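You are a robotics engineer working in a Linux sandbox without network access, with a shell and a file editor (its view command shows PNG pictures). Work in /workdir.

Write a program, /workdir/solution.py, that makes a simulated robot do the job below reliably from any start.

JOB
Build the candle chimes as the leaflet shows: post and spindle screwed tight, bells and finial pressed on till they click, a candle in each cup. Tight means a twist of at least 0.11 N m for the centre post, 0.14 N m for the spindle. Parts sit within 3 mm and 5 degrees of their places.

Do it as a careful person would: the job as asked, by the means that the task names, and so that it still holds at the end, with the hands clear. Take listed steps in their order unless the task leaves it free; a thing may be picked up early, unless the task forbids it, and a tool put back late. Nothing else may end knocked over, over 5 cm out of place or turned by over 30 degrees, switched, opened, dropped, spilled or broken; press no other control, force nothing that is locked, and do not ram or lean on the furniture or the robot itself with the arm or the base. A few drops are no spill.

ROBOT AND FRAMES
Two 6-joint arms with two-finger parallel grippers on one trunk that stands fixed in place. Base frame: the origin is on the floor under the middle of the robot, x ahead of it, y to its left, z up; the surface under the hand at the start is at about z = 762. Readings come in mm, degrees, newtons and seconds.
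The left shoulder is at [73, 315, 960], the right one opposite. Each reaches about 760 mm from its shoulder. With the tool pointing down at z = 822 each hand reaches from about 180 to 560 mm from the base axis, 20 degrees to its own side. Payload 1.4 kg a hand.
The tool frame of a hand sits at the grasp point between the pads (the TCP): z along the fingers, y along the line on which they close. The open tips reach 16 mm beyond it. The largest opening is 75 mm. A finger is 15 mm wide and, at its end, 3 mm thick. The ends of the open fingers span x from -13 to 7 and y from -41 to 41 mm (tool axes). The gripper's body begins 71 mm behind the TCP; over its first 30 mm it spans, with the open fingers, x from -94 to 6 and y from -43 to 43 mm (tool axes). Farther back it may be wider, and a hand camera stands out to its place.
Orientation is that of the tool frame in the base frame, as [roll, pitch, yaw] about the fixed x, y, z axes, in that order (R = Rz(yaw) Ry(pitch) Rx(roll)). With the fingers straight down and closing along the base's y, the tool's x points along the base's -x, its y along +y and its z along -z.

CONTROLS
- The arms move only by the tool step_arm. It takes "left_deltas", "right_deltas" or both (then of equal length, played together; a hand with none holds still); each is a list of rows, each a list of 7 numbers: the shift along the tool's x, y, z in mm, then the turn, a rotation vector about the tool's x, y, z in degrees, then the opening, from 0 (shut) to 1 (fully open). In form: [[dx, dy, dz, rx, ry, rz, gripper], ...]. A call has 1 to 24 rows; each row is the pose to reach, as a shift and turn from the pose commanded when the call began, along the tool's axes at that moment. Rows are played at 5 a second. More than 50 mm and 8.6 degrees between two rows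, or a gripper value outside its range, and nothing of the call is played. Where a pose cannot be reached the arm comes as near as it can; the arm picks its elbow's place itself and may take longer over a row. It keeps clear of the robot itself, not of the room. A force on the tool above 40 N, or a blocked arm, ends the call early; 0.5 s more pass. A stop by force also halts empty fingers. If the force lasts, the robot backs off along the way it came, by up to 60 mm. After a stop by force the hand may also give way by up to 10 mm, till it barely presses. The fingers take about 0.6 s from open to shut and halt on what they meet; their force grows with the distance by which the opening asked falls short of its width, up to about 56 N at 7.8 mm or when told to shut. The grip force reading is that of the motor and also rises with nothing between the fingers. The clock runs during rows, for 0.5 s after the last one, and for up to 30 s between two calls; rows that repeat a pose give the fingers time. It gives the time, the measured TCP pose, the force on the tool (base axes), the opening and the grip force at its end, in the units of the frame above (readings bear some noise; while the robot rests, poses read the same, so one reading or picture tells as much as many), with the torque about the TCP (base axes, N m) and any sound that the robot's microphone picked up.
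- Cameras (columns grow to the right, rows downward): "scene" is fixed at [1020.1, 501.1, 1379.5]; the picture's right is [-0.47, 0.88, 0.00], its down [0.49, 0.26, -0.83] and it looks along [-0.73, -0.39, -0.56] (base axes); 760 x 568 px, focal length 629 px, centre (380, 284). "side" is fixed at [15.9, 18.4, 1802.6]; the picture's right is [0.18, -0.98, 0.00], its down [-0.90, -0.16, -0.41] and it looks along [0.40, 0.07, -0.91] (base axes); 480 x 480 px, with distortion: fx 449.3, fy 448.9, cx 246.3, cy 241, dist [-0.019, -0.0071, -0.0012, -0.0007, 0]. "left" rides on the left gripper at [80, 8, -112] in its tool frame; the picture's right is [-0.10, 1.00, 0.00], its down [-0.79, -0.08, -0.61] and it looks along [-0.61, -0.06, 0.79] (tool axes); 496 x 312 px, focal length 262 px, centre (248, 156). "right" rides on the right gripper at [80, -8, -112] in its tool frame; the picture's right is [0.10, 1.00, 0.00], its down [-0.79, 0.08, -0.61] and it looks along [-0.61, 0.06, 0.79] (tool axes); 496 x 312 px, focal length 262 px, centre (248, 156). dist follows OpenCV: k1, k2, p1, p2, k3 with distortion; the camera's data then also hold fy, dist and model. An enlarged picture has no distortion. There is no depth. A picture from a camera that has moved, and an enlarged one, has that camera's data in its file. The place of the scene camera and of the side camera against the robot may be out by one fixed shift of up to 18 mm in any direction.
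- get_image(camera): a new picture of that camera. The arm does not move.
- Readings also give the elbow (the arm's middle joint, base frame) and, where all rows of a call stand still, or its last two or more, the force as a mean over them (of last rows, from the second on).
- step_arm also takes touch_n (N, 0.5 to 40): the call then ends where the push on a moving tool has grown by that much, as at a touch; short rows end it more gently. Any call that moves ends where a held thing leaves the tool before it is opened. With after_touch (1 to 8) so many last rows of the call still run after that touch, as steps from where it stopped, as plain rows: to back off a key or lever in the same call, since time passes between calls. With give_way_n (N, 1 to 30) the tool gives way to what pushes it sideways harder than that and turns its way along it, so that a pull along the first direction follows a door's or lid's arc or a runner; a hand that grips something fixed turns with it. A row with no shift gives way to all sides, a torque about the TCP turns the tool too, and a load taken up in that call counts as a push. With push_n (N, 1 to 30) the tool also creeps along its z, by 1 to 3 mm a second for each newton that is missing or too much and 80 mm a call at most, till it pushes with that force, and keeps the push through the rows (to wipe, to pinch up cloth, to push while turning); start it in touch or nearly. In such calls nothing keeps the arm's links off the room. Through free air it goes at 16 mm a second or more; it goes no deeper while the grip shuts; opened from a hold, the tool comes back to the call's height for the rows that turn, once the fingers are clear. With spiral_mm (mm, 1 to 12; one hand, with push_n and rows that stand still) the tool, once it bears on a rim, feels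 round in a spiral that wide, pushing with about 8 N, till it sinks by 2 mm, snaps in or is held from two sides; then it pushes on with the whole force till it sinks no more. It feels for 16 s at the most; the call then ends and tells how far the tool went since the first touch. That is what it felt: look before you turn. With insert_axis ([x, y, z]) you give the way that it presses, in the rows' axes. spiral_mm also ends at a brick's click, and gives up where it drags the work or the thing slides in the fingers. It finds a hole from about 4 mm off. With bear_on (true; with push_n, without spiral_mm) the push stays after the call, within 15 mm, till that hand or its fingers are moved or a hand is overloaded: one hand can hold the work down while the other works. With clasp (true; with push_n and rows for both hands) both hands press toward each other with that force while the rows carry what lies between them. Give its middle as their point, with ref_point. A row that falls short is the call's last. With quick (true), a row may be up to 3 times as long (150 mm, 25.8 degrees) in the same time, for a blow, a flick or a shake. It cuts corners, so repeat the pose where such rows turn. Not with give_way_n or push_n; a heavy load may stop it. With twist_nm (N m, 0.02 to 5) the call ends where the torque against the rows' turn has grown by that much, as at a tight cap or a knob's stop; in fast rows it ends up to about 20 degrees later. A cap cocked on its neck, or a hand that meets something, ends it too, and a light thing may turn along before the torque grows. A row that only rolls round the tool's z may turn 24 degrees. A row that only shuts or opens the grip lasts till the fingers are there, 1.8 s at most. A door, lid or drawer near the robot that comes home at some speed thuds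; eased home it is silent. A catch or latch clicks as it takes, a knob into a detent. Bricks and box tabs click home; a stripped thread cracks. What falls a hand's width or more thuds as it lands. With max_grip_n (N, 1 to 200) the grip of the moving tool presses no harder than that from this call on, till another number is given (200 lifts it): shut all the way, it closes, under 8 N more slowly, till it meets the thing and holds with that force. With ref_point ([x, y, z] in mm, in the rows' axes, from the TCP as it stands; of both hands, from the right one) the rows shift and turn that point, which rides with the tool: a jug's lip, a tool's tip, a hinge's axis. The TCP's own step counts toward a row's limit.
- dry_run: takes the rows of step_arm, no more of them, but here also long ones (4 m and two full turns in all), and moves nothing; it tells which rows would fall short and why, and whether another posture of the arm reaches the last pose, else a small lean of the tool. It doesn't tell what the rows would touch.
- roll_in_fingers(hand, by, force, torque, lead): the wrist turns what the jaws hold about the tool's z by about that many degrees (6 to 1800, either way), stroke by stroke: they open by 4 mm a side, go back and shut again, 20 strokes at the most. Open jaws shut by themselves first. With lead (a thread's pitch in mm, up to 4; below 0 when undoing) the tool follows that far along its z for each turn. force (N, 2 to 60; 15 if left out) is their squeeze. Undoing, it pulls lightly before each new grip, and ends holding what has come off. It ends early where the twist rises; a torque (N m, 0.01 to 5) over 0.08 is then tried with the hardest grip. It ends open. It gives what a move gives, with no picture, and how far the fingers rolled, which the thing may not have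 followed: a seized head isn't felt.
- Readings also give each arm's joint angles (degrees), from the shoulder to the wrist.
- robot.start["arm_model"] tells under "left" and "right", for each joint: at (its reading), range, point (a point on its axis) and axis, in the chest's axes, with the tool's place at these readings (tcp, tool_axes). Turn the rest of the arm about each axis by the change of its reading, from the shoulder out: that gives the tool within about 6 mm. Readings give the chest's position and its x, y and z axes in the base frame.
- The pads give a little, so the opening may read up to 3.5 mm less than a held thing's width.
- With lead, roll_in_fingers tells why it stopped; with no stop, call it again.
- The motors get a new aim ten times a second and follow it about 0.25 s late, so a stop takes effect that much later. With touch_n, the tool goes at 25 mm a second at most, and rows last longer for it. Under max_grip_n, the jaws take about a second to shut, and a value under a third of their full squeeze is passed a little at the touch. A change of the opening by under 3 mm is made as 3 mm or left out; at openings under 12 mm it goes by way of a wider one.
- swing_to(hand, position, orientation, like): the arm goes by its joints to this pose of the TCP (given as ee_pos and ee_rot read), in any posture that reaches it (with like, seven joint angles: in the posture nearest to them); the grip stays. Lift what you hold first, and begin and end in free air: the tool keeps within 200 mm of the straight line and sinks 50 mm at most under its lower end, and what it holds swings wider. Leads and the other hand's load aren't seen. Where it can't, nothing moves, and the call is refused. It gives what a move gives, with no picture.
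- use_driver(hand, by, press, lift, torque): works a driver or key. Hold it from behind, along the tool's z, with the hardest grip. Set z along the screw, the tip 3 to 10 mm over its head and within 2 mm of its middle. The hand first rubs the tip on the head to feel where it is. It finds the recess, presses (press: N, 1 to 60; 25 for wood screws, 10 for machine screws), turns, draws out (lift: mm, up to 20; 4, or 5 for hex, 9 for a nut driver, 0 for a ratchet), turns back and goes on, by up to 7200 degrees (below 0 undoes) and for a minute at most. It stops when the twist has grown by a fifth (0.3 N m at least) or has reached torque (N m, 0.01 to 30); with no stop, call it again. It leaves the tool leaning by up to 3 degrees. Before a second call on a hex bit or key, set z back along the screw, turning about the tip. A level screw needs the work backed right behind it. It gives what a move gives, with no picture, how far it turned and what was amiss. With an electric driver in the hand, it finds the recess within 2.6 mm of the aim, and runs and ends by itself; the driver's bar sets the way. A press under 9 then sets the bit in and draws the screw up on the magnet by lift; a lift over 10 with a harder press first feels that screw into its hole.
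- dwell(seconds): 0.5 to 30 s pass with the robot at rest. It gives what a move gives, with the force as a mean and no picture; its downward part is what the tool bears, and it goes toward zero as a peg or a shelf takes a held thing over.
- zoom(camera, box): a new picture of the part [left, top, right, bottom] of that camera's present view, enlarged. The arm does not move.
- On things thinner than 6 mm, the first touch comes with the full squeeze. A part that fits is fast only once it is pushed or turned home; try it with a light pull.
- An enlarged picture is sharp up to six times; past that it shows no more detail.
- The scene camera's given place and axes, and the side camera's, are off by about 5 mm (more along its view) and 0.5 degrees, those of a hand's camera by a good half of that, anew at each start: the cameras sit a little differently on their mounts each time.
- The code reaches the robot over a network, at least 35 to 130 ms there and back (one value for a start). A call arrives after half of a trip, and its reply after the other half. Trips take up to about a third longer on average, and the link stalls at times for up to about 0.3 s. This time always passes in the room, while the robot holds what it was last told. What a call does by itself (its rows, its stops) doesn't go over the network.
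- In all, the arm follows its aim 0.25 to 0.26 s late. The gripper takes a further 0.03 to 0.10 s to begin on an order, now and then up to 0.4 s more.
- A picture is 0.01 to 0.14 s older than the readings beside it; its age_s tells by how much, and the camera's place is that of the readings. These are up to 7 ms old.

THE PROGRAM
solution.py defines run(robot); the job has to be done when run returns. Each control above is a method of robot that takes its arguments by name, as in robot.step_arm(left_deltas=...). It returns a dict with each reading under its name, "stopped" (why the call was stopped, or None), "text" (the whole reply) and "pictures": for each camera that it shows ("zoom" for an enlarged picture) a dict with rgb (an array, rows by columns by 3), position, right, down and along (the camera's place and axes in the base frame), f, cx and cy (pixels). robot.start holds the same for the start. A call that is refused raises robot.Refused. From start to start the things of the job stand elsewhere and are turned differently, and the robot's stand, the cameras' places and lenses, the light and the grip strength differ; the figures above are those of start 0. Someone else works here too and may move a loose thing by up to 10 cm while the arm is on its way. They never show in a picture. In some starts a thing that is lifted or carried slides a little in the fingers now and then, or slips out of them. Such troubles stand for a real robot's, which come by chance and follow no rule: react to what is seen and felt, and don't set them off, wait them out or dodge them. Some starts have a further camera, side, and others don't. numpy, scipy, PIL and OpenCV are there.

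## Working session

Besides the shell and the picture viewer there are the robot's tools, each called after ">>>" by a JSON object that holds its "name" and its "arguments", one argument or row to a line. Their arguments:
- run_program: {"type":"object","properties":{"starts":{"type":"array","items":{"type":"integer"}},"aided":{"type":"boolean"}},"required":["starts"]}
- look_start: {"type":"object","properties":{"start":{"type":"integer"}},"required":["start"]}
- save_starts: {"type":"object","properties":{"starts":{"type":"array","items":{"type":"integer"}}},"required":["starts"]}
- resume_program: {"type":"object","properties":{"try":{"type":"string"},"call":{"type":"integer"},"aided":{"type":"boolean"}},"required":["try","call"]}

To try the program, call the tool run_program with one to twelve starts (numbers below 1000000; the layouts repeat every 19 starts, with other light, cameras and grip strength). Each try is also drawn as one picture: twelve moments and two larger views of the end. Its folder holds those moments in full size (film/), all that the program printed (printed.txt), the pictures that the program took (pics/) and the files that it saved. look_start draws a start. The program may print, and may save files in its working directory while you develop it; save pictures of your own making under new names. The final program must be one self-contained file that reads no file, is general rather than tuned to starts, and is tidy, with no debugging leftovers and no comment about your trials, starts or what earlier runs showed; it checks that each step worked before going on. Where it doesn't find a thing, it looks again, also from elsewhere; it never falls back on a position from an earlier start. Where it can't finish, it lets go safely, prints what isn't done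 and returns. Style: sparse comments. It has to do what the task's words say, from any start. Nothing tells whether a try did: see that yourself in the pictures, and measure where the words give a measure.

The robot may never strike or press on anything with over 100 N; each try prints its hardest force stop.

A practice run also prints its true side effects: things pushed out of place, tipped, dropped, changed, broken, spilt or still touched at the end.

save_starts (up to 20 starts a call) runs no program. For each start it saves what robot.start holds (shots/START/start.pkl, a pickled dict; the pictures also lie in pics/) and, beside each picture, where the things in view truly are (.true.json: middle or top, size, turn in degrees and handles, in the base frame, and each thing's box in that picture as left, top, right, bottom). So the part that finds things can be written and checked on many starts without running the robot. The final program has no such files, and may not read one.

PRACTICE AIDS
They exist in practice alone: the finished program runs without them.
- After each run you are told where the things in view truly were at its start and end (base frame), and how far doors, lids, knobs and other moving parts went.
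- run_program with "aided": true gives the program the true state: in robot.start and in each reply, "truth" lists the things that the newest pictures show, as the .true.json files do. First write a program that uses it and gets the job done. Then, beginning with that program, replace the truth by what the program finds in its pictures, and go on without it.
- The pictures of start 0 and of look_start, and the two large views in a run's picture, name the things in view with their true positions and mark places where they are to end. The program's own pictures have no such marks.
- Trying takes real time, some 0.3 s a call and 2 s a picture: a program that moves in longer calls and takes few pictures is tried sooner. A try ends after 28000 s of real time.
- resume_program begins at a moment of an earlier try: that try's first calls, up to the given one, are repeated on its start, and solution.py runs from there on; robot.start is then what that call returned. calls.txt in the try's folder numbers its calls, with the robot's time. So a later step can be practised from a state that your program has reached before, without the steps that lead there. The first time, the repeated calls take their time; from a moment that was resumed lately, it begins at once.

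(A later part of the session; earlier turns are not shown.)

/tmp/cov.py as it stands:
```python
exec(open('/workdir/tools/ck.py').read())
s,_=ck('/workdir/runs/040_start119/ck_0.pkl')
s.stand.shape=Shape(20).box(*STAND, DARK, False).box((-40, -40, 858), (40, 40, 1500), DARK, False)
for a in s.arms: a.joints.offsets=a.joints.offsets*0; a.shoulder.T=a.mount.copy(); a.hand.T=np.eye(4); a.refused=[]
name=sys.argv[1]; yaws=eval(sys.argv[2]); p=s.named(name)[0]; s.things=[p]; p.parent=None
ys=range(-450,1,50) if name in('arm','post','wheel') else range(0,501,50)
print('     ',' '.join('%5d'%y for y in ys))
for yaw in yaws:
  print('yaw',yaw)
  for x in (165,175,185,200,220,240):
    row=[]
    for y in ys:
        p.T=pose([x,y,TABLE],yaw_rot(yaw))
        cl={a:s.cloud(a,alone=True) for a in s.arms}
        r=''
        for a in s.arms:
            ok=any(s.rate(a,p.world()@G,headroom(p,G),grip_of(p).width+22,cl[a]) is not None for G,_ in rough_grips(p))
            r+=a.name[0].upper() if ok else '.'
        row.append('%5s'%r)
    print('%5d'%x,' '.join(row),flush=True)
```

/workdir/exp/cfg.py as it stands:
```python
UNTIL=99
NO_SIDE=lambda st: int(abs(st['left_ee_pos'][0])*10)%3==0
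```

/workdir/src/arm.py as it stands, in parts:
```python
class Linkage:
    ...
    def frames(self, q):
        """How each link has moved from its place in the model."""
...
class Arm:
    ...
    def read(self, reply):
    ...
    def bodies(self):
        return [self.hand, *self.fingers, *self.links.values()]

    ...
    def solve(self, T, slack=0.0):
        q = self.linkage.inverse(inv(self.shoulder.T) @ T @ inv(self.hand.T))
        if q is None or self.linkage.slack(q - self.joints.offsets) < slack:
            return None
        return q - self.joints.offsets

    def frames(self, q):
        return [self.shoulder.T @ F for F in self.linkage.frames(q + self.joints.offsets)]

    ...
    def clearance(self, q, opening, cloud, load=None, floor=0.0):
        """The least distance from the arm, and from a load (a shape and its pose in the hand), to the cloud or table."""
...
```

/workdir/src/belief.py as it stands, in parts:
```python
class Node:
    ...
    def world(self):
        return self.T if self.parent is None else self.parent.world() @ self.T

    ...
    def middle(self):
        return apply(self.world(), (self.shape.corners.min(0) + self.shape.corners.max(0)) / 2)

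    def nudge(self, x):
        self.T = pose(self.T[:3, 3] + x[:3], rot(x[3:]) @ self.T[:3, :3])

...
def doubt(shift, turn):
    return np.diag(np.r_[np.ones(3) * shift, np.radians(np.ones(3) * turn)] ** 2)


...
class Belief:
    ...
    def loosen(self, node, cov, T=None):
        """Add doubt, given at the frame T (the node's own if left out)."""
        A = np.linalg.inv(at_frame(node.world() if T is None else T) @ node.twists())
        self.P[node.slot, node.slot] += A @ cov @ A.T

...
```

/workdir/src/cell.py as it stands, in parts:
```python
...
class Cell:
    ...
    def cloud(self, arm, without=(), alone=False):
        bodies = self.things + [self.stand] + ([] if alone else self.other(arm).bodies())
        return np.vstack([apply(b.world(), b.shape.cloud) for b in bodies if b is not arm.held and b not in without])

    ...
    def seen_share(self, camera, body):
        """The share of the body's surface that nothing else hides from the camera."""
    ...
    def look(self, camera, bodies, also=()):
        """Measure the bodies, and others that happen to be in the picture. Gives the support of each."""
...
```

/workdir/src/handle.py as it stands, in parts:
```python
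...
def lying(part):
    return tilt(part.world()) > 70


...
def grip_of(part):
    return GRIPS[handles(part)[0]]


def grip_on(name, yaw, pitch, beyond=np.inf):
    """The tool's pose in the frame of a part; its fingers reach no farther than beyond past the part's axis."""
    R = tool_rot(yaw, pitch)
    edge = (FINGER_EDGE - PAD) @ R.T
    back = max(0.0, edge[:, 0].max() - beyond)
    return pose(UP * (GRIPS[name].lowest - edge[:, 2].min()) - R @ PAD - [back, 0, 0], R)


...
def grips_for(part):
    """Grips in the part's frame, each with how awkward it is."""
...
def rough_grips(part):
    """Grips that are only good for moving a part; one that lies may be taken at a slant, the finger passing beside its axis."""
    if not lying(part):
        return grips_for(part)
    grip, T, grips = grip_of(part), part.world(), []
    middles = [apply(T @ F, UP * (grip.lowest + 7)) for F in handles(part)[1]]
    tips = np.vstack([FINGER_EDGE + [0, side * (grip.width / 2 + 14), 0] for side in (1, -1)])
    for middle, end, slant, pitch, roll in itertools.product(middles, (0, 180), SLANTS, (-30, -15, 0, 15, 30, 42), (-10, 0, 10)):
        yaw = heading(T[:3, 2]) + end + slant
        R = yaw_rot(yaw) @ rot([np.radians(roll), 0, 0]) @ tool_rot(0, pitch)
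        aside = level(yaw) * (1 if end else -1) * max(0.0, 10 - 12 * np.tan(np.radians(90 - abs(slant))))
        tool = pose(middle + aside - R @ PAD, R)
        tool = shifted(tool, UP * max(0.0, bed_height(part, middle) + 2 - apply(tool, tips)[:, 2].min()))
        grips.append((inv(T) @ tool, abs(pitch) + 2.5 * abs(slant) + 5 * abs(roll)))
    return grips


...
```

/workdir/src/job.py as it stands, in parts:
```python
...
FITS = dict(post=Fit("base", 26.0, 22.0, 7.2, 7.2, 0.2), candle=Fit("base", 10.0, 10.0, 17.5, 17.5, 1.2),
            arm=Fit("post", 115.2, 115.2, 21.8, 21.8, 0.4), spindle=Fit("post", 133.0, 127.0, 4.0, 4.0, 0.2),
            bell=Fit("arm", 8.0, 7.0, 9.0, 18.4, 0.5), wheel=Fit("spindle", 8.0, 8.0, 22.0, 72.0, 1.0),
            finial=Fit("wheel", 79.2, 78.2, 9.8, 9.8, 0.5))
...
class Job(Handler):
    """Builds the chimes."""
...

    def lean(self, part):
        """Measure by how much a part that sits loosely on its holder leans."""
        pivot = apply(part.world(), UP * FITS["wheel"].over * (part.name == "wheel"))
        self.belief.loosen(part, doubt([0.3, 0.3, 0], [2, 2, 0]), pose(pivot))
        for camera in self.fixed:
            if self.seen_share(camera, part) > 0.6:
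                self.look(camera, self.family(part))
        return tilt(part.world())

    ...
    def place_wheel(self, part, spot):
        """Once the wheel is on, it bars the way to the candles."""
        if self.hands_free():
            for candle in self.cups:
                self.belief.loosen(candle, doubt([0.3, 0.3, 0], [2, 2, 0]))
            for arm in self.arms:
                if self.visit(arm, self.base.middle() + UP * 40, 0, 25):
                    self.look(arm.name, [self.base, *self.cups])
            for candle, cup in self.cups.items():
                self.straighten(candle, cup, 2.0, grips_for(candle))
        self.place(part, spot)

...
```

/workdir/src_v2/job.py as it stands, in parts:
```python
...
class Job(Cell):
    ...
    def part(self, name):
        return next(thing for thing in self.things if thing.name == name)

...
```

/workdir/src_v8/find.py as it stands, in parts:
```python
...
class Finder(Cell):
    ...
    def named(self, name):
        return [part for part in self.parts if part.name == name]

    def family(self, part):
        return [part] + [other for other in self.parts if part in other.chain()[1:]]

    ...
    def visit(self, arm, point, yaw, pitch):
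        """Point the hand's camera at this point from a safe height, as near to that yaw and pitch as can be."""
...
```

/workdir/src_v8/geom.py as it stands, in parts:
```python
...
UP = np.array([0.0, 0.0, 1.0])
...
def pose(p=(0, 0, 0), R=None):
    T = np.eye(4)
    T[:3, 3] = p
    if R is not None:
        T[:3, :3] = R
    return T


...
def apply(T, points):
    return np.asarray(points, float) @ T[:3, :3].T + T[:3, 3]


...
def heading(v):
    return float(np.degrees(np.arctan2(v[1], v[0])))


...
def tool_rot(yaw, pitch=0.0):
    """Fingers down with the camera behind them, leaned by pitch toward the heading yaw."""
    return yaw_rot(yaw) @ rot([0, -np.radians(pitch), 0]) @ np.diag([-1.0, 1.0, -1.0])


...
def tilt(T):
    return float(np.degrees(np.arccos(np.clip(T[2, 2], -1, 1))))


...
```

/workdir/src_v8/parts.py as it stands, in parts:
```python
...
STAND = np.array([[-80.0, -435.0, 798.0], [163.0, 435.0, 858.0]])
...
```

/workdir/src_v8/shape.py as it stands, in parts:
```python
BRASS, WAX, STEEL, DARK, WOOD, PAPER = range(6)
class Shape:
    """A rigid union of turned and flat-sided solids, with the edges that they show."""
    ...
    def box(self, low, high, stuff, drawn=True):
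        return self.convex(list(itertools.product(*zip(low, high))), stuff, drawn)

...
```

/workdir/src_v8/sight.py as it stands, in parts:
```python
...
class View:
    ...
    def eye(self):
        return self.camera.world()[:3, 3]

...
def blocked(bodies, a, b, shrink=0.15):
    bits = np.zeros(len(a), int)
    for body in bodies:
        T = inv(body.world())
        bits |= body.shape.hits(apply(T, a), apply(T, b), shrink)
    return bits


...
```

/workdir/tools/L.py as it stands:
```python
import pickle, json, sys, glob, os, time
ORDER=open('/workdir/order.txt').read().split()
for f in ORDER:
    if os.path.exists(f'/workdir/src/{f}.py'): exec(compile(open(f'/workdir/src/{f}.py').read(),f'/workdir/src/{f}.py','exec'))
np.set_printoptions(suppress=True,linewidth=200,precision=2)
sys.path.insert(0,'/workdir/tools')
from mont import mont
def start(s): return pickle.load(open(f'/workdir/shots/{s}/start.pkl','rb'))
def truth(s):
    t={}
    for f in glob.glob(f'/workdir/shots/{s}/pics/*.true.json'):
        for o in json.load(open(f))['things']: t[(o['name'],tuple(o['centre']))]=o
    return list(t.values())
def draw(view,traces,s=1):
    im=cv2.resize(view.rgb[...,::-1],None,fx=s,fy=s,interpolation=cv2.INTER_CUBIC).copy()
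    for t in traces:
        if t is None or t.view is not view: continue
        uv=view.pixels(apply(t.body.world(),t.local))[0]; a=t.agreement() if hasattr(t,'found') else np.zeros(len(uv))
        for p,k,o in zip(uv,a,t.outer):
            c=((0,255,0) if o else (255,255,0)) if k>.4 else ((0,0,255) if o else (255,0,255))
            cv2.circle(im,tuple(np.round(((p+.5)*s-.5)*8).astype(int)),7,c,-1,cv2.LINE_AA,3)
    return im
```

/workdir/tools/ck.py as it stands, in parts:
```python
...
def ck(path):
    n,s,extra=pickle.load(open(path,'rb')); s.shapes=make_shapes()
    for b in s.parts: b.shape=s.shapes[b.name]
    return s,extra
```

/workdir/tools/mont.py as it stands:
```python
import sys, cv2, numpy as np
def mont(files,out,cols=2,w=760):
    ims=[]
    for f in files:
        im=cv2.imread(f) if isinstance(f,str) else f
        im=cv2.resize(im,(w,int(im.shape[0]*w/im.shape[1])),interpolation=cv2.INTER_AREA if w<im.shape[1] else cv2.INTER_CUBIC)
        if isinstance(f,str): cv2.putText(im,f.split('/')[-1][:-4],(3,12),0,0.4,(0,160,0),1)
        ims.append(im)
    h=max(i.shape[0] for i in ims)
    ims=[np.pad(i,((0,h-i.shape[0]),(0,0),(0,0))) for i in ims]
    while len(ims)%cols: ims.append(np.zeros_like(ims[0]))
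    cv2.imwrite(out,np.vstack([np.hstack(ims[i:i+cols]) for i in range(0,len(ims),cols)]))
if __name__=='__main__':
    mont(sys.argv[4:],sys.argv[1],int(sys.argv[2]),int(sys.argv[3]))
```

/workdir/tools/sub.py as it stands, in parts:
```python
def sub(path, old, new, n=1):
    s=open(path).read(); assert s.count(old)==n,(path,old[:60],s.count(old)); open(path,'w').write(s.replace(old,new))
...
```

```bash
cd /workdir && cat > /tmp/e3.py <<'E'
exec(open('/workdir/tools/sub.py').read())
sub('/workdir/src/handle.py','''    """Grips that are only good for moving a part; one that lies may be taken at a slant, the finger passing beside its axis."""
    if not lying(part):
        return grips_for(part)
    grip, T, grips = grip_of(part), part.world(), []
''','''    """Grips that are only good for moving a part: leaning back if it stands, also at a slant to its axis if it lies."""
    grip, T, grips = grip_of(part), part.world(), []
    if not lying(part):
        return grips_for(part) + [(grip_on(part.name, yaw, pitch), 30 - pitch) for pitch in (-20, -30) for yaw in grip.yaws]
''',1)
E
python3 /tmp/e3.py; (python3 /tmp/cov.py arm "(-100,0,45)" > /tmp/cov_arm.txt &  for n in bell post wheel; do echo $n; python3 /tmp/cov.py $n "(0,)"; done; wait); cat /tmp/cov_arm.txt; ls runs/041_start205/pics | tail -12; ls runs/041_start205/film; tail -60 runs/041_start205/calls.txt | awk '{printf "%s:%s ",$1,$4}'
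```

```text
bell
          0    50   100   150   200   250   300   350   400   450   500
yaw 0
  165    ..    ..    ..    ..    ..    ..    ..    ..    ..    L.    L.
  175    LR    LR    LR    LR    L.    L.    L.    L.    L.    L.    L.
  185    LR    LR    LR    LR    LR    L.    L.    L.    L.    L.    L.
  200    LR    LR    LR    LR    LR    LR    L.    L.    L.    L.    L.
  220    LR    LR    LR    LR    LR    LR    LR    L.    L.    L.    L.
  240    LR    LR    LR    LR    LR    LR    LR    L.    L.    L.    L.
post
       -450  -400  -350  -300  -250  -200  -150  -100   -50     0
yaw 0
  165    .R    .R    ..    ..    ..    ..    ..    LR    ..    ..
  175    .R    .R    .R    .R    .R    .R    .R    LR    LR    LR
  185    .R    .R    .R    .R    .R    .R    LR    LR    LR    LR
  200    .R    .R    .R    .R    LR    LR    LR    LR    LR    LR
  220    .R    .R    .R    LR    LR    LR    LR    LR    LR    LR
  240    .R    .R    .R    LR    LR    LR    LR    LR    LR    LR
wheel
       -450  -400  -350  -300  -250  -200  -150  -100   -50     0
yaw 0
  165    .R    ..    ..    ..    ..    ..    ..    LR    ..    ..
  175    .R    .R    .R    .R    .R    .R    LR    LR    LR    LR
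  185    .R    .R    .R    .R    .R    .R    LR    LR    LR    LR
  200    .R    .R    .R    LR    LR    LR    LR    LR    LR    LR
  220    .R    .R    LR    LR    LR    LR    LR    LR    LR    LR
  240    .R    .R    LR    LR    LR    LR    LR    LR    LR    LR
       -450  -400  -350  -300  -250  -200  -150  -100   -50     0
yaw -100
  165    .R    ..    ..    ..    ..    ..    ..    ..    ..    ..
  175    .R    .R    .R    .R    .R    LR    LR    LR    LR    LR
  185    .R    .R    .R    .R    .R    LR    LR    LR    LR    LR
  200    .R    .R    .R    .R    .R    LR    LR    LR    LR    LR
  220    .R    .R    .R    LR    LR    LR    LR    LR    LR    LR
  240    .R    .R    .R    LR    LR    LR    LR    LR    LR    LR
yaw 0
  165    .R    ..    ..    ..    ..    ..    ..    ..    ..    ..
  175    .R    ..    ..    ..    ..    ..    ..    ..    ..    ..
  185    .R    .R    .R    .R    .R    LR    LR    LR    LR    LR
  200    .R    .R    .R    .R    .R    LR    LR    LR    LR    LR
  220    .R    .R    .R    LR    LR    LR    LR    LR    LR    LR
  240    .R    .R    .R    LR    LR    LR    LR    LR    LR    LR
yaw 45
  165    .R    ..    ..    ..    ..    ..    ..    ..    ..    ..
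  175    .R    ..    ..    ..    ..    ..    ..    ..    ..    ..
  185    .R    .R    .R    .R    .R    LR    LR    LR    LR    LR
  200    .R    .R    .R    .R    .R    LR    LR    LR    LR    LR
  220    .R    .R    .R    LR    LR    LR    LR    LR    LR    LR
  240    .R    .R    .R    LR    LR    LR    LR    LR    LR    LR
977_zoom.json
977_zoom.png
981_zoom.json
981_zoom.png
984_zoom.json
984_zoom.png
985_zoom.json
985_zoom.png
991_zoom.json
991_zoom.png
992_zoom.json
992_zoom.png
00_0s.png
01_47s.png
02_110s.png
03_176s.png
04_282s.png
05_414s.png
06_578s.png
07_666s.png
08_794s.png
09_987s.png
10_1139s.png
11_1264s.png
927:zoom 928:step_arm 929:step_arm 930:step_arm 931:zoom 932:step_arm 933:step_arm 934:zoom 935:zoom 936:step_arm 937:step_arm 938:step_arm 939:step_arm 940:step_arm 941:zoom 942:zoom 943:step_arm 944:step_arm 945:step_arm 946:step_arm 947:step_arm 948:step_arm 949:step_arm 950:zoom 951:zoom 952:step_arm 953:step_arm 954:step_arm 955:zoom 956:zoom 957:dry_run 958:dry_run 959:step_arm 960:step_arm 961:zoom 962:get_image 963:step_arm 964:zoom 965:step_arm 966:zoom 967:step_arm 968:step_arm 969:step_arm 970:step_arm 971:step_arm 972:step_arm 973:step_arm 974:step_arm 975:step_arm 976:step_arm 977:step_arm 978:step_arm 979:step_arm 980:step_arm 981:zoom 982:step_arm 983:get_image 984:zoom 985:step_arm 986:step_arm 
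```

View /workdir/runs/041_start205/film.png

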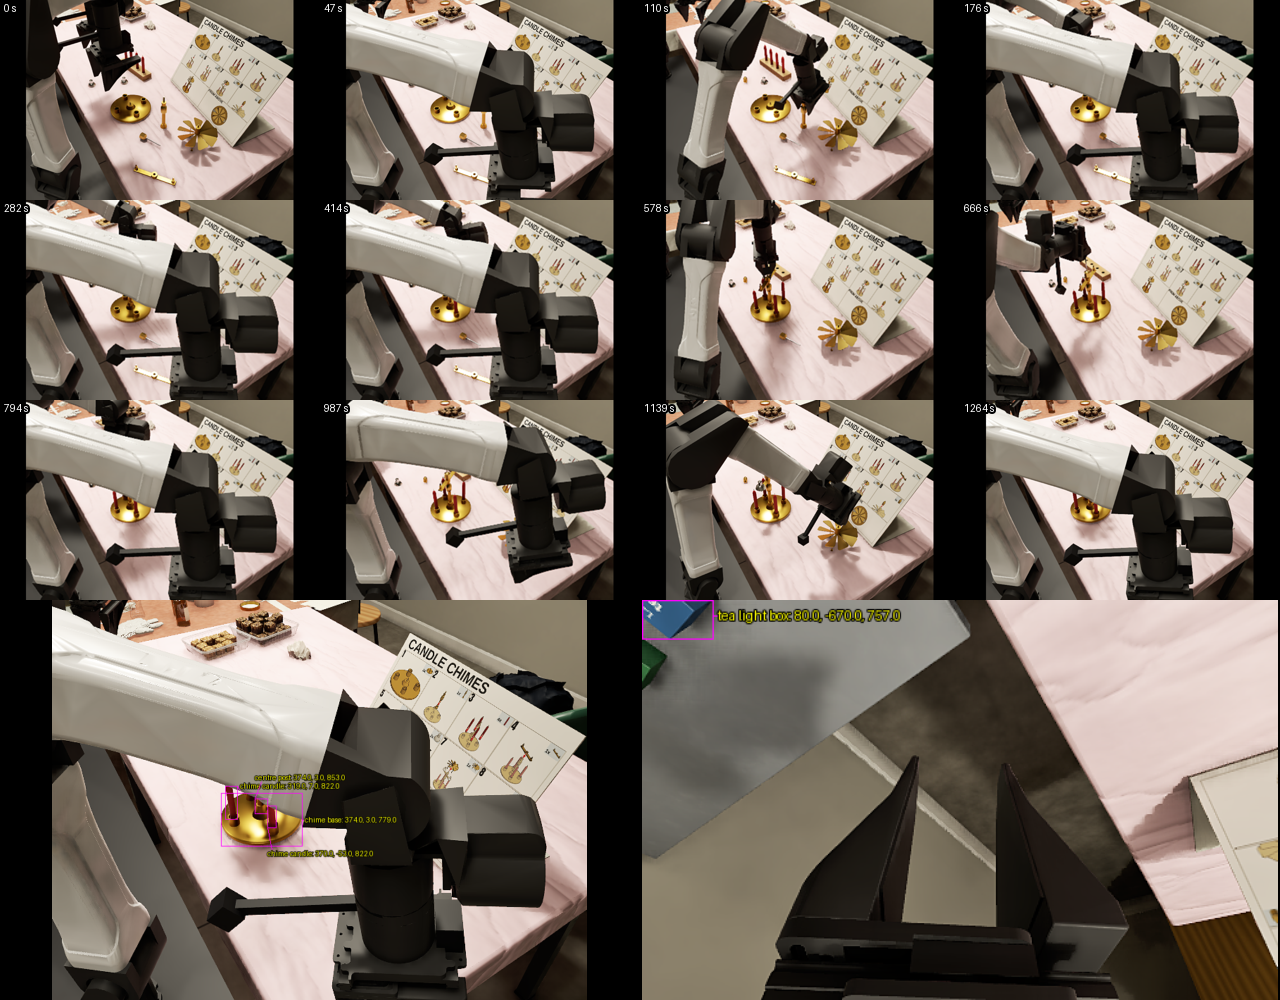

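```bash
cd /workdir && ls runs/041_start205/pics | grep png | tail -14 | tr '\n' ' '; ls runs/041_start205/pics | grep -c side; python3 tools/mont.py /tmp/m.png 4 380 $(ls runs/041_start205/pics/*.png | sort -V | tail -12); cat > /tmp/park.py <<'E'
exec(open('/workdir/tools/L.py').read())
class R: pass
for st in sorted(int(os.path.basename(d)) for d in glob.glob('/workdir/shots/*')):
    r=R(); r.start=start(st); j=Job(r); t={o['name']:o for o in truth(st)}
    if 'chime base' not in t: continue
    b=np.array(t['chime base']['centre'],float)
    for a in j.arms:
        a.joints.q=a.solve(pose([250, 470 * a.sign, 985], tool_rot(40 * a.sign, 10))); a.joints.nudge(np.zeros(6))
        for k, link in a.links.items(): link.T = a.joints.links[k]
    pts=np.array([b+[x,y,z] for x in(-50,0,50) for y in(-50,0,50) for z in (0,80,160,230)])
    tab=np.array([o['centre'] for o in truth(st) if o['name'] in('bell arm','bell','centre post','vane wheel','spindle','flame finial')],float)
    out=[]
    for c in j.fixed:
        e=j.frames[c].eye(); bodies=[x for a in j.arms for x in a.bodies()]
        out.append('%s %s work %.2f parts %.2f'%(c,e.round(),np.mean(blocked(bodies,pts,e)>0),np.mean(blocked(bodies,tab,e)>0)))
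    print(st,st%19,' | '.join(out))
E
python3 /tmp/park.py
```

```text
960_zoom.png 961_zoom.png 969_zoom.png 970_zoom.png 971_left.png 972_zoom.png 973_scene.png 975_zoom.png 977_zoom.png 981_zoom.png 984_zoom.png 985_zoom.png 991_zoom.png 992_zoom.png 6
0 0 scene [1020.  501. 1380.] work 0.00 parts 0.00 | side [  16.   18. 1803.] work 0.00 parts 0.00
1 1 scene [ 570.  567. 1670.] work 0.00 parts 0.00 | side [-155.  307. 2141.] work 0.00 parts 0.00
2 2 scene [ 842.  -85. 1632.] work 0.00 parts 0.00 | side [  97. -740. 1202.] work 0.22 parts 0.71
3 3 scene [ 981.  263. 1551.] work 0.00 parts 0.00 | side [ 316. -758. 1216.] work 0.89 parts 0.71
4 4 scene [ 900.  574. 1402.] work 0.00 parts 0.00 | side [ 190. -832. 1165.] work 0.94 parts 0.43
5 5 scene [ 568.  607. 1644.] work 0.00 parts 0.00 | side [  91.  -76. 1804.] work 0.00 parts 0.00
6 6 scene [ -61.  991. 1588.] work 0.75 parts 0.57 | side [ 630.  155. 2080.] work 0.00 parts 0.00
7 7 scene [ 755.  413. 1677.] work 0.00 parts 0.00 | side [ 200.  -61. 1822.] work 0.00 parts 0.00
8 8 scene [ 986.  504. 1368.] work 0.00 parts 0.00 | side [-580. 1735. 1980.] work 0.58 parts 0.43
9 9 scene [  35.  432. 1670.] work 0.00 parts 0.14 | side [  13. -317. 2105.] work 0.00 parts 0.00
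10 10 scene [ 822. -510. 1452.] work 0.00 parts 0.00 | side [ 232. -873. 1082.] work 0.31 parts 0.00
11 11 scene [ 933.   18. 1536.] work 0.00 parts 0.00 | side [ 267. -654. 1535.] work 0.03 parts 0.57
12 12 scene [-368. -800. 1535.] work 0.81 parts 0.43 | side [ 445.  181. 1815.] work 0.00 parts 0.00
13 13 scene [ 389.  626. 1665.] work 0.00 parts 0.00 | side [  92.  -14. 1813.] work 0.00 parts 0.00
14 14 scene [ -48. -533. 1952.] work 0.00 parts 0.14 | side [ 168.  212. 1786.] work 0.00 parts 0.00
15 15 scene [1024.  354. 1427.] work 0.00 parts 0.00 | side [ 143.  136. 1786.] work 0.00 parts 0.00
16 16 scene [ 947.  181. 1584.] work 0.00 parts 0.00 | side [  15.   22. 2139.] work 0.00 parts 0.00
17 17 scene [-118. -317. 1602.] work 0.00 parts 0.00 | side [  22.  314. 2094.] work 0.00 parts 0.00
18 18 scene [1240.  503. 1638.] work 0.00 parts 0.00 | side [  91.  318. 2102.] work 0.00 parts 0.00
```

View /tmp/m.png

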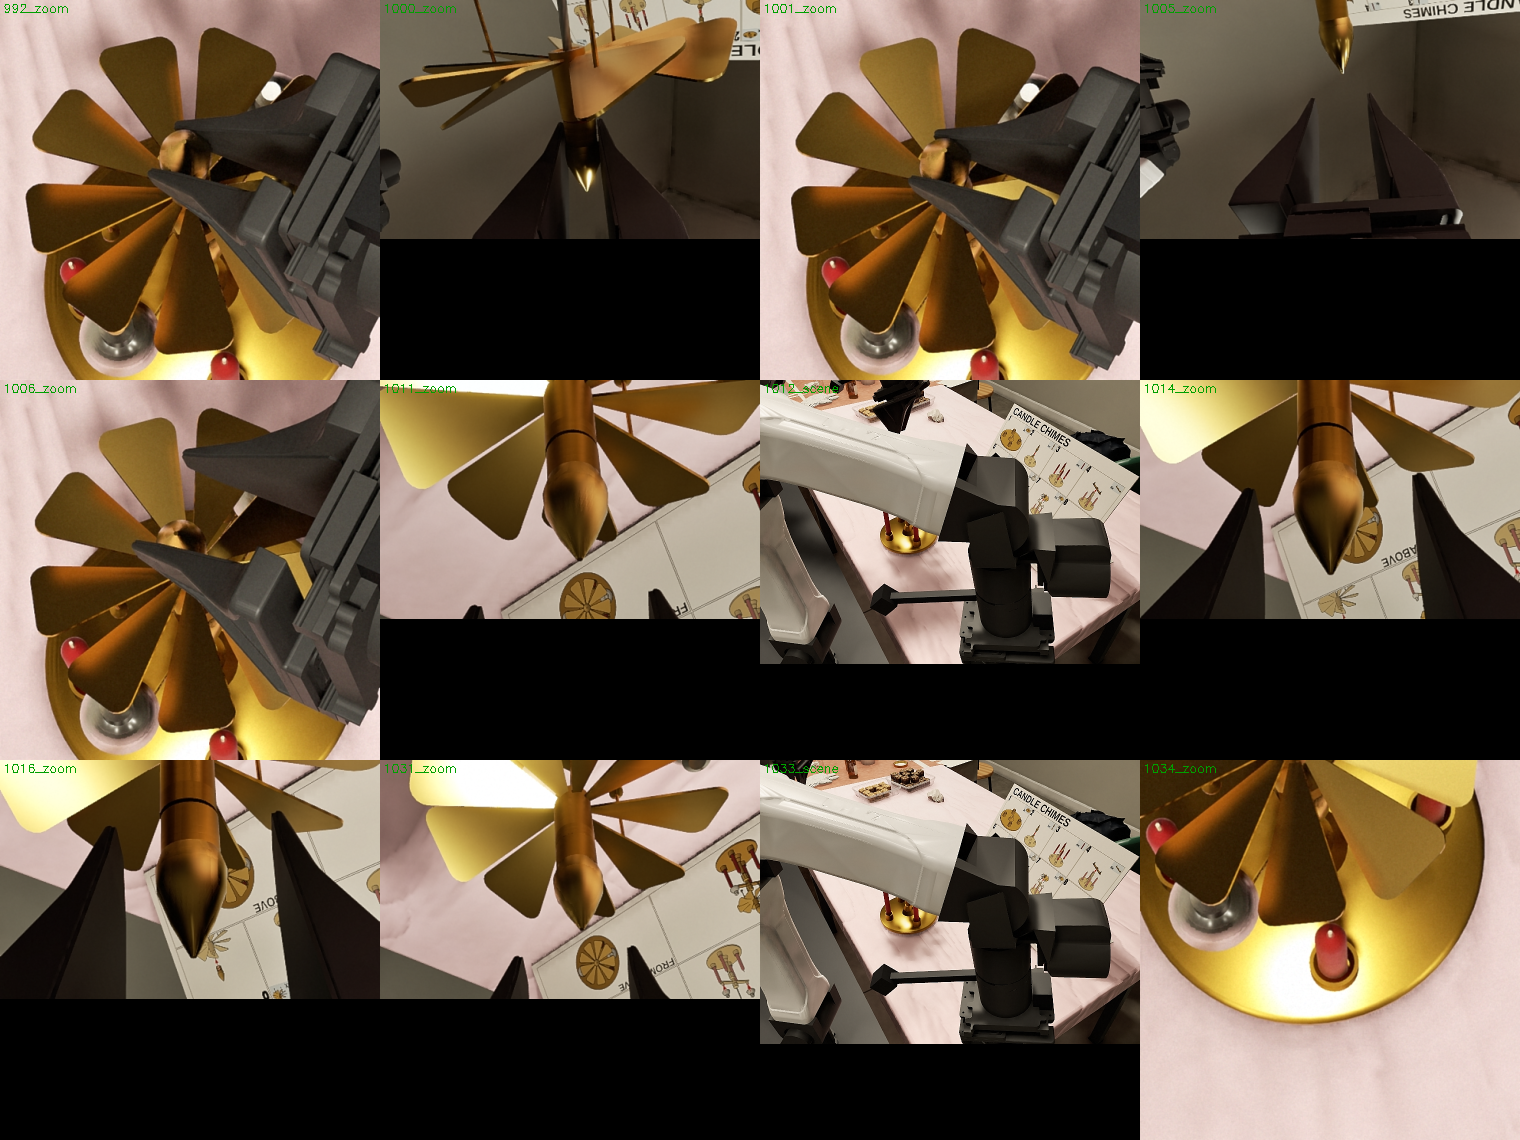

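```bash
cd /workdir && cat > /tmp/e4.py <<'E'
exec(open('/workdir/tools/sub.py').read())
sub('/workdir/src/job.py','''    def lean(self, part):
        """Measure by how much a part that sits loosely on its holder leans."""
        pivot = apply(part.world(), UP * FITS["wheel"].over * (part.name == "wheel"))
        self.belief.loosen(part, doubt([0.3, 0.3, 0], [2, 2, 0]), pose(pivot))
        for camera in self.fixed:
''','''    def view_from_both_sides(self, point, bodies):
        for arm in self.arms:
            if self.visit(arm, point, 0, 25):
                self.look(arm.name, bodies)

    def lean(self, part):
        """Measure by how much a part that sits loosely on its holder leans."""
        pivot = apply(part.world(), UP * FITS["wheel"].over * (part.name == "wheel"))
        self.belief.loosen(part, doubt([0.3, 0.3, 0], [2, 2, 0]), pose(pivot))
        if part.name == "wheel":
            self.view_from_both_sides(part.middle(), [self.base, *self.family(part)])
        for camera in self.fixed:
''',1)
sub('/workdir/src/job.py','''            for arm in self.arms:
                if self.visit(arm, self.base.middle() + UP * 40, 0, 25):
                    self.look(arm.name, [self.base, *self.cups])
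''','''            self.view_from_both_sides(self.base.middle() + UP * 40, [self.base, *self.cups])
''',1)
E
python3 /tmp/e4.py; cat > /tmp/t5.py <<'E'
exec(open('/workdir/tools/ck.py').read())
np.set_printoptions(suppress=True,linewidth=200,precision=1)
for st in (119,121,123,127,130,131,133,134):
    s,_=ck('/workdir/runs/040_start%d/ck_10.pkl'%st)
    s.stand.shape=Shape(20).box(*STAND, DARK, False).box((-40, -40, 858), (40, 40, 1500), DARK, False)
    w=s.named('wheel')[0]; f=s.named('finial')[0]; f.parent=w; f.T=pose([0,0,78.2])
    s.park=lambda arm: None
    def travel(arm,T,m):
        arm.joints.q=arm.solve(T); arm.joints.nudge(np.zeros(6))
        fr=s.frames[arm.name]
        print(st,arm.name,T[:3,3],'lean %.0f'%(180-tilt(T)),'head %.0f'%(heading(T[:3,1])-90),'eye',fr.eye(),'share',['%.2f'%s.seen_share(arm.name,b) for b in (s.base,w,f)],'clear %.0f'%arm.clearance(arm.q,40,s.cloud(arm,alone=True)))
        arm.joints.q=arm.solve(pose([250, 470 * arm.sign, 985], tool_rot(40 * arm.sign, 10))); arm.joints.nudge(np.zeros(6))
    s.travel=travel
    for a in s.arms:
        a.joints.q=a.solve(pose([250, 470 * a.sign, 985], tool_rot(40 * a.sign, 10))); a.joints.nudge(np.zeros(6))
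        for k, link in a.links.items(): link.T = a.joints.links[k]
    for a in s.arms:
        if not s.visit(a,w.middle(),0,25): print(st,a.name,'none')
E
python3 /tmp/t5.py; grep -h "LEAN wheel" runs/040_*/log.txt | tr '\n' ' '
```

```text
119 left [ 320.   101.3 1113.8] lean 25 head -36 eye [ 227.7  177.9 1183.6] share ['0.07', '0.90', '0.96'] clear 45
119 right [ 302.1  -47.  1084.5] lean 40 head 45 eye [ 216.4 -141.4 1119.6] share ['0.00', '0.93', '0.96'] clear 45
121 left [ 288.2   44.7 1088.5] lean 40 head -47 eye [ 197.7  150.3 1119.7] share ['0.00', '0.97', '0.96'] clear 45
121 right [ 296.1 -102.5 1117.5] lean 25 head 38 eye [ 207.9 -182.6 1183.7] share ['0.02', '0.95', '0.96'] clear 45
123 left [ 291.9   66.6 1087.4] lean 40 head -44 eye [ 200.9  162.4 1119.7] share ['0.00', '0.97', '0.96'] clear 45
123 right [ 284.  -103.7 1087.3] lean 40 head 40 eye [ 186.4 -195.5 1119.7] share ['0.00', '0.93', '0.98'] clear 45
127 left [ 324.5   66.1 1117. ] lean 25 head -40 eye [ 237.6  150.5 1183.7] share ['0.03', '0.95', '0.96'] clear 45
127 right [ 298.2  -77.  1086.1] lean 40 head 42 eye [ 205.4 -169.4 1119.7] share ['0.00', '0.92', '0.98'] clear 45
130 left [ 354.1  105.  1116.4] lean 25 head -32 eye [ 260.8  174.1 1183.9] share ['0.05', '0.95', '0.96'] clear 45
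130 right [ 342.3  -27.3 1087.2] lean 40 head 43 eye [ 249.5 -124.2 1119.9] share ['0.00', '0.92', '0.98'] clear 45
131 left [ 373.   133.7 1085.7] lean 40 head -27 eye [ 262.1  196.1 1119.1] share ['0.00', '0.93', '0.96'] clear 45
131 right [ 391.7   -8.4 1085.6] lean 40 head 40 eye [ 296.1  -99.7 1119.1] share ['0.00', '0.97', '0.98'] clear 45
133 left [ 304.4  129.2 1118.9] lean 25 head -33 eye [ 211.6  201.4 1183.6] share ['0.05', '0.88', '0.96'] clear 45
133 right [ 299.7  -20.5 1086.5] lean 40 head 49 eye [ 218.2 -119.4 1119.6] share ['0.00', '0.90', '0.98'] clear 45
134 left [ 318.    80.  1114.4] lean 25 head -39 eye [ 229.7  160.3 1183.6] share ['0.02', '0.87', '0.98'] clear 45
134 right [ 299.   -61.2 1085. ] lean 40 head 44 eye [ 203.9 -163.  1119.6] share ['0.00', '0.97', '0.98'] clear 45
 LEAN wheel 3.1   LEAN wheel 0.1   LEAN wheel 1.7   LEAN wheel 3.9   LEAN wheel 0.0   LEAN wheel 3.7   LEAN wheel 0.0   LEAN wheel 3.3   LEAN wheel 1.2   LEAN wheel 1.3   LEAN wheel 0.1   LEAN wheel 3.4   LEAN wheel 0.2  
```

```bash
cd /workdir && sed -i 's/self.view_from_both_sides(part.middle(), \[self.base, \*self.family(part)\])/self.view_from_both_sides(part.middle() - UP * 20, self.family(part))/' src/job.py && grep -n "view_from_both" src/job.py && printf 'UNTIL=99\n' > exp/cfg.py && ./mk.sh dev.py exp/cfg.py
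```

```text
115:    def view_from_both_sides(self, point, bodies):
125:            self.view_from_both_sides(part.middle() - UP * 20, self.family(part))
218:            self.view_from_both_sides(self.base.middle() + UP * 40, [self.base, *self.cups])
```

>>> {"name": "run_program", "arguments": {
  "starts": [201,205]
}}

```text
start 201: the program ran to its end; ended at 1369 s after 1063 calls; force stops 0; side effects: none; picture: runs/042_start201/film.png
truly, at the start (base frame, mm): chime base middle [303.0, 69.0, 779.0], turned 87.0 degrees; chime candle middle [380.0, 357.0, 818.0], turned -90.0 degrees; chime candle middle [380.0, 312.0, 818.0], turned -90.0 degrees; chime candle middle [380.0, 267.0, 818.0], turned -90.0 degrees; chime candle middle [380.0, 222.0, 818.0], turned -90.0 degrees; bell arm middle [202.0, -241.0, 775.0], turned -100.0 degrees; vane wheel middle [335.0, -252.0, 806.0], turned 162.0 degrees; centre post middle [269.0, -97.0, 830.0], turned -62.0 degrees; spindle middle [176.0, -49.0, 773.0], turned -147.0 degrees; bell middle [232.0, 199.0, 777.0], turned -149.0 degrees; bell middle [219.0, 347.0, 777.0], turned -105.0 degrees; flame finial middle [453.0, 270.0, 771.0], turned 84.0 degrees; candle rack middle [380.0, 290.0, 775.0], turned -90.0 degrees; leaflet middle [585.0, -163.0, 895.0], turned -73.0 degrees
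truly, at the end (base frame, mm): chime base middle [303.0, 69.0, 779.0], turned 87.0 degrees; chime candle middle [266.0, 110.0, 822.0], turned -85.0 degrees; chime candle middle [346.0, 106.0, 822.0], turned -85.0 degrees; chime candle middle [262.0, 32.0, 822.0], turned -163.0 degrees; chime candle middle [339.0, 28.0, 822.0], turned -144.0 degrees; bell arm middle [303.0, 69.0, 912.0], turned 86.0 degrees; vane wheel middle [304.0, 69.0, 963.0], turned 174.0 degrees; centre post middle [303.0, 69.0, 853.0], turned -49.0 degrees; spindle middle [303.0, 69.0, 951.0], turned -134.0 degrees; bell middle [298.0, 11.0, 921.0], turned -162.0 degrees; bell middle [307.0, 127.0, 921.0], turned -119.0 degrees; flame finial middle [304.0, 69.0, 1018.0], turned -178.0 degrees; candle rack middle [379.0, 290.0, 775.0], turned -90.0 degrees; travel candle middle [-30.0, -570.0, 758.0], turned -168.0 degrees; tea light box middle [-20.0, -670.0, 757.0], turned 178.0 degrees; flapjack middle [506.0, 750.0, 779.0], turned -171.0 degrees

start 205: the program ran to its end; ended at 1342 s after 1034 calls; force stops 0; side effects: none; picture: runs/042_start205/film.png
truly, at the start (base frame, mm): chime base middle [374.0, 3.0, 779.0], turned 41.0 degrees; chime candle middle [502.0, 298.0, 818.0], turned -82.0 degrees; chime candle middle [509.0, 253.0, 818.0], turned -82.0 degrees; chime candle middle [515.0, 208.0, 818.0], turned -82.0 degrees; chime candle middle [521.0, 164.0, 818.0], turned -82.0 degrees; bell arm middle [298.0, -298.0, 775.0], turned 126.0 degrees; vane wheel middle [479.0, -266.0, 806.0], turned 88.0 degrees; centre post middle [430.0, -143.0, 830.0], turned -100.0 degrees; spindle middle [354.0, -182.0, 773.0], turned -105.0 degrees; bell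 middle [428.0, 172.0, 777.0], turned 40.0 degrees; bell middle [300.0, 229.0, 777.0], turned -55.0 degrees; flame finial middle [364.0, 232.0, 771.0], turned 68.0 degrees; candle rack middle [512.0, 231.0, 775.0], turned -82.0 degrees
truly, at the end (base frame, mm): chime base middle [374.0, 4.0, 779.0], turned 42.0 degrees; chime candle middle [377.0, 60.0, 822.0], turned -140.0 degrees; chime candle middle [319.0, 7.0, 822.0], turned 32.0 degrees; chime candle middle [430.0, 1.0, 822.0], turned -96.0 degrees; chime candle middle [371.0, -51.0, 822.0], turned -137.0 degrees; bell arm middle [373.0, 5.0, 912.0], turned -137.0 degrees; vane wheel middle [374.0, 4.0, 963.0], turned 125.0 degrees; centre post middle [374.0, 4.0, 853.0], turned -68.0 degrees; spindle middle [374.0, 4.0, 951.0], turned -146.0 degrees; bell middle [416.0, 44.0, 921.0], turned 21.0 degrees; bell middle [331.0, -35.0, 921.0], turned -70.0 degrees; flame finial middle [374.0, 4.0, 1018.0], turned 144.0 degrees; travel candle middle [70.0, -570.0, 758.0], turned -168.0 degrees; tea light box middle [80.0, -670.0, 757.0], turned 178.0 degrees; votive box middle [-35.0, -570.0, 761.0], turned 176.0 degrees; candle rack middle [511.0, 231.0, 775.0], turned -82.0 degrees
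```

```bash
cd /workdir; for s in 201 205; do echo == $s; grep -n "STEP\|TROUBLE\|LEAN wheel\|STOPPED\|END\|-- move\|SWEEP" runs/042_start$s/log.txt | cut -c1-190; done; grep -n "OPTION" runs/042_start201/log.txt | cut -c1-200 | head -20
```

```text
== 201
2:SWEEP 0 
135:STEP 0 post screwed tight 
305:STEP 1 candle 1 in its cup 
306:-- move spindle 
406:STEP 2 candle 2 in its cup 
463:STEP 3 candle 3 in its cup 
522:STEP 4 candle 4 in its cup 
578:STEP 5 bell arm on the post 
581:-- move arm 
686:STEP 6 spindle screwed tight 
911:STEP 7 bell 1 pressed on 
978:STEP 8 bell 2 pressed on 
1035:STEP 9 vane wheel on the spindle 
1148:STEP 10 finial pressed on 
1162:TROUBLE Lost("the finial isn't where it was") t1226 #932 check:1746 <approach:1765 <grasp:1786 <lift:1804 <take:1844 <bring:1971 <press_on:2254 <crown:2259 <perform:2330 <build:2355 
1173:STEP 10 finial pressed on 
1267: LEAN wheel 3.2 
1312: LEAN wheel 0.1 
1330:END t1369 cpu154 MB412 
== 205
2:SWEEP 0 
112:STEP 0 post screwed tight 
286:STEP 1 candle 1 in its cup 
364:STEP 2 candle 2 in its cup 
410:STEP 3 candle 3 in its cup 
478:STEP 4 candle 4 in its cup 
534:STEP 5 bell arm on the post 
591:STEP 6 spindle screwed tight 
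595:-- move spindle 
887:STEP 7 bell 1 pressed on 
946:STEP 8 bell 2 pressed on 
1006:STEP 9 vane wheel on the spindle 
1158:STEP 10 finial pressed on 
1248: LEAN wheel 0.1 
1260:END t1342 cpu151 MB402 
138: OPTION cpu1: 98 right [('lean 15 toward 47', array([266.3, -97.5, 847.9])), ('lean 15 toward 63', array([298.9,  69.2, 874. ]))] 
310: OPTION cpu4: 17 right [('lean 0 toward 3', array([188., -16., 780.])), ('lean 0 toward -207', array([ 282.9, -128.6,  780. ]))] 
353: OPTION cpu1: 100 left [('lean 0 toward -9', array([374.1, 227.9, 842. ])), ('lean 0 toward -42', array([337.6,  32.2, 846.1]))] 
408: OPTION cpu1: 99 left [('lean 0 toward -9', array([373.4, 273. , 842. ])), ('lean 0 toward -82', array([258.5,  36. , 846.2]))] 
465: OPTION cpu1: 99 left [('lean 0 toward -9', array([372.2, 318.2, 841.8])), ('lean 0 toward -2', array([339.7, 111.3, 846.2]))] 
524: OPTION cpu1: 90 left [('lean 30 toward 11', array([367.6, 362.4, 842.8])), ('lean 30 toward 18', array([256.2, 113. , 847. ]))] 
580: OPTION cpu1: None 
584: OPTION cpu1: 72 right [('lean 12 toward 51', array([ 202.6, -238.9,  784.5])), ('lean 12 toward -9', array([240.1, -73.7, 784.5]))] 
624: OPTION cpu0: 81 right [('lean 15 toward -264', array([ 451.1, -217.2,  784.6])), ('lean 15 toward 73', array([298.6,  69.8, 921.9]))] 
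689: OPTION cpu0: 83 right [('lean 22 toward 44', array([ 289.3, -124.9,  781.4])), ('lean 68 toward 48', array([293.3,  65.8, 929.5]))] 
914: OPTION cpu1: 87 right [('lean 20 toward 80', array([226.3, 199.3, 795.7])), ('lean 20 toward 46', array([293.3,  12.5, 941.1]))] 
981: OPTION cpu1: 82 left [('lean 10 toward -20', array([209.5, 352.4, 795.7])), ('lean 10 toward -34', array([301. , 133.2, 941. ]))] 
1049: OPTION cpu1: 125 left [('lean 4 toward -9', array([344. , 113.6, 845.3]))] 
1088: OPTION cpu1: 83 left [('lean 45 toward -57', array([ 333.4, -242.4,  838.4])), ('lean 45 toward -45', array([296.4,  78.3, 995.9]))] 
1150: OPTION cpu0: 79 left [('lean 27 toward 85', array([447.1, 270.9, 781. ])), ('lean 68 toward -45', array([ 294.3,   80.1, 1011.5]))] 
1175: OPTION cpu0: 70 left [('lean 19 toward -257', array([470.7, 166.5, 781.6])), ('lean 68 toward -45', array([ 295.7,   78.8, 1011.5]))] 
1226: OPTION cpu0: 121 left [('lean 23 toward -46', array([ 298.7,   74.9, 1016.7]))] 
1269: OPTION cpu1: 119 left [('lean 23 toward -32', array([ 299.7,   73.5, 1016.1]))] 
```

```bash
cd /workdir && sed -n 1,330p runs/041_start201/calls.txt | awk '{printf "%s:%d%s ",$1,$2,substr($4,1,1)}' | fold -w 200; echo; ls runs/041_start201/pics | grep png | sort -V | head -150 | sed 's/.png//' | tr '\n' ' ' | fold -w 200; grep -n "CHECKPOINT 0" runs/042_start201/log.txt
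```

```text
1:2s 2:6s 3:6g 4:6z 5:7g 6:11s 7:11g 8:13s 9:13g 10:15s 11:15g 12:18s 13:21s 14:21g 15:23s 16:23g 17:25s 18:25g 19:28s 20:35s 21:35g 22:39s 23:43s 24:43g 25:47s 26:47g 27:51z 28:51z 29:52z 30:54z 31:5
5z 32:56z 33:56z 34:57z 35:57z 36:58z 37:58g 38:62s 39:62g 40:65s 41:65g 42:66z 43:68s 44:68g 45:71s 46:71g 47:72z 48:75s 49:75g 50:78s 51:78g 52:80s 53:80g 54:80z 55:83s 56:83g 57:85s 58:89s 59:89g 6
0:89z 61:90z 62:91s 63:91g 64:92z 65:93z 66:95s 67:95g 68:98s 69:98g 70:100s 71:100g 72:103s 73:103g 74:106z 75:106z 76:106z 77:107g 78:108z 79:109z 80:109z 81:111s 82:111g 83:112z 84:114s 85:114g 86:
115z 87:115z 88:115z 89:117s 90:117g 91:118z 92:118z 93:121s 94:121g 95:124s 96:124g 97:125z 98:125z 99:127s 100:127g 101:131s 102:131g 103:133s 104:133g 105:136s 106:136g 107:139s 108:142s 109:142g 1
10:144s 111:144g 112:145z 113:146z 114:146z 115:148s 116:148g 117:150s 118:151g 119:153s 120:153g 121:154z 122:154z 123:156s 124:157g 125:160s 126:161d 127:161g 128:161z 129:162g 130:165s 131:165g 132
:167s 133:167g 134:169s 135:169g 136:173s 137:176s 138:176g 139:177s 140:178g 141:180s 142:180g 143:183s 144:189s 145:189g 146:193s 147:197s 148:197g 149:202s 150:202g 151:205z 152:212z 153:214z 154:2
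15z 155:215z 156:218z 157:220z 158:220z 159:221z 160:222z 161:223z 162:224z 163:224g 164:228s 165:228g 166:229z 167:231s 168:231g 169:232z 170:232z 171:234s 172:235g 173:237s 174:238g 175:238z 176:239
z 177:241s 178:241g 179:242z 180:245s 181:245g 182:247s 183:250s 184:250g 185:251z 186:251z 187:254s 188:255s 189:255g 190:256z 191:258s 192:258g 193:261s 194:264s 195:264g 196:265z 197:266z 198:268s 
199:268g 200:271s 201:271g 202:273s 203:273g 204:276s 205:276g 206:278z 207:279z 208:279z 209:279g 210:281z 211:281z 212:281z 213:284s 214:284g 215:285z 216:287s 217:287g 218:288z 219:288z 220:288z 22
1:291s 222:291g 223:291z 224:291z 225:292z 226:294s 227:295g 228:297s 229:298g 230:299z 231:299z 232:299z 233:302s 234:302g 235:302z 236:305s 237:306g 238:308s 239:311s 240:311g 241:315s 242:317s 243:
317g 244:320s 245:320g 246:323s 247:326s 248:326g 249:327z 250:328z 251:328z 252:330s 253:330g 254:332s 255:333g 256:335s 257:335g 258:335z 259:336z 260:336z 261:339s 262:339g 263:342s 264:346s 265:34
6g 266:347z 267:347z 268:347z 269:351s 270:355s 271:355g 272:356z 273:356z 274:357z 275:361s 276:363s 277:363g 278:364z 279:364z 280:365z 281:367s 282:372s 283:372g 284:373z 285:373z 286:378s 287:381s
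 288:382g 289:383z 290:383z 291:383z 292:387s 293:392s 294:392g 295:393z 296:394z 297:394z 298:399s 299:402s 300:402g 301:403z 302:403z 303:403z 304:409s 305:409g 306:410z 307:410z 308:411z 309:416s 3
10:420s 311:420g 312:421z 313:421z 314:422z 315:426s 316:430s 317:430g 318:431z 319:431z 320:431z 321:432d 322:436s 323:436g 324:437z 325:437g 326:441s 327:441g 328:443s 329:443g 330:445s 
000_left 000_right 000_scene 000_side 004_side 005_zoom 006_scene 008_left 011_left 013_left 017_right 019_right 022_right 026_left 030_right 032_scene 033_zoom 034_zoom 035_zoom 036_zoom 038_zoom 039
_zoom 040_zoom 041_zoom 042_zoom 043_zoom 044_side 047_left 049_left 050_zoom 053_left 055_left 056_zoom 059_left 061_left 064_left 065_zoom 067_left 071_right 072_zoom 073_zoom 076_right 077_zoom 078
_zoom 080_right 083_right 085_right 088_scene 089_zoom 090_zoom 091_zoom 092_side 093_zoom 094_zoom 095_zoom 098_left 099_zoom 101_left 102_zoom 103_zoom 104_zoom 107_left 108_zoom 109_zoom 111_left 1
14_left 115_zoom 116_zoom 118_left 121_left 123_left 125_left 129_right 131_right 132_zoom 133_zoom 134_zoom 137_right 139_right 141_right 142_zoom 143_zoom 146_right 149_side 150_zoom 151_scene 153_l
eft 155_left 157_left 161_right 163_right 165_right 169_left 173_right 175_scene 176_zoom 177_zoom 178_zoom 180_zoom 181_zoom 182_zoom 183_zoom 184_zoom 185_zoom 186_zoom 187_zoom 188_zoom 189_side 19
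2_left 193_zoom 195_left 196_zoom 197_zoom 199_left 201_left 202_zoom 203_zoom 206_left 207_zoom 209_left 212_right 213_zoom 214_zoom 218_left 219_zoom 221_left 224_right 225_zoom 226_zoom 228_right 2
31_right 233_right 235_scene 236_zoom 237_zoom 238_zoom 239_side 240_zoom 241_zoom 242_zoom 244_left 245_zoom 247_left 248_zoom 249_zoom 250_zoom 252_left 253_zoom 255_zoom 256_zoom 134:CHECKPOINT 0 call 78 t120 cpu36 
```

```bash
cd /workdir && python3 tools/mont.py /tmp/m.png 4 390 $(ls runs/041_start201/pics/*_scene.png | sort -V | head -12)
```

```text
(no output)
```

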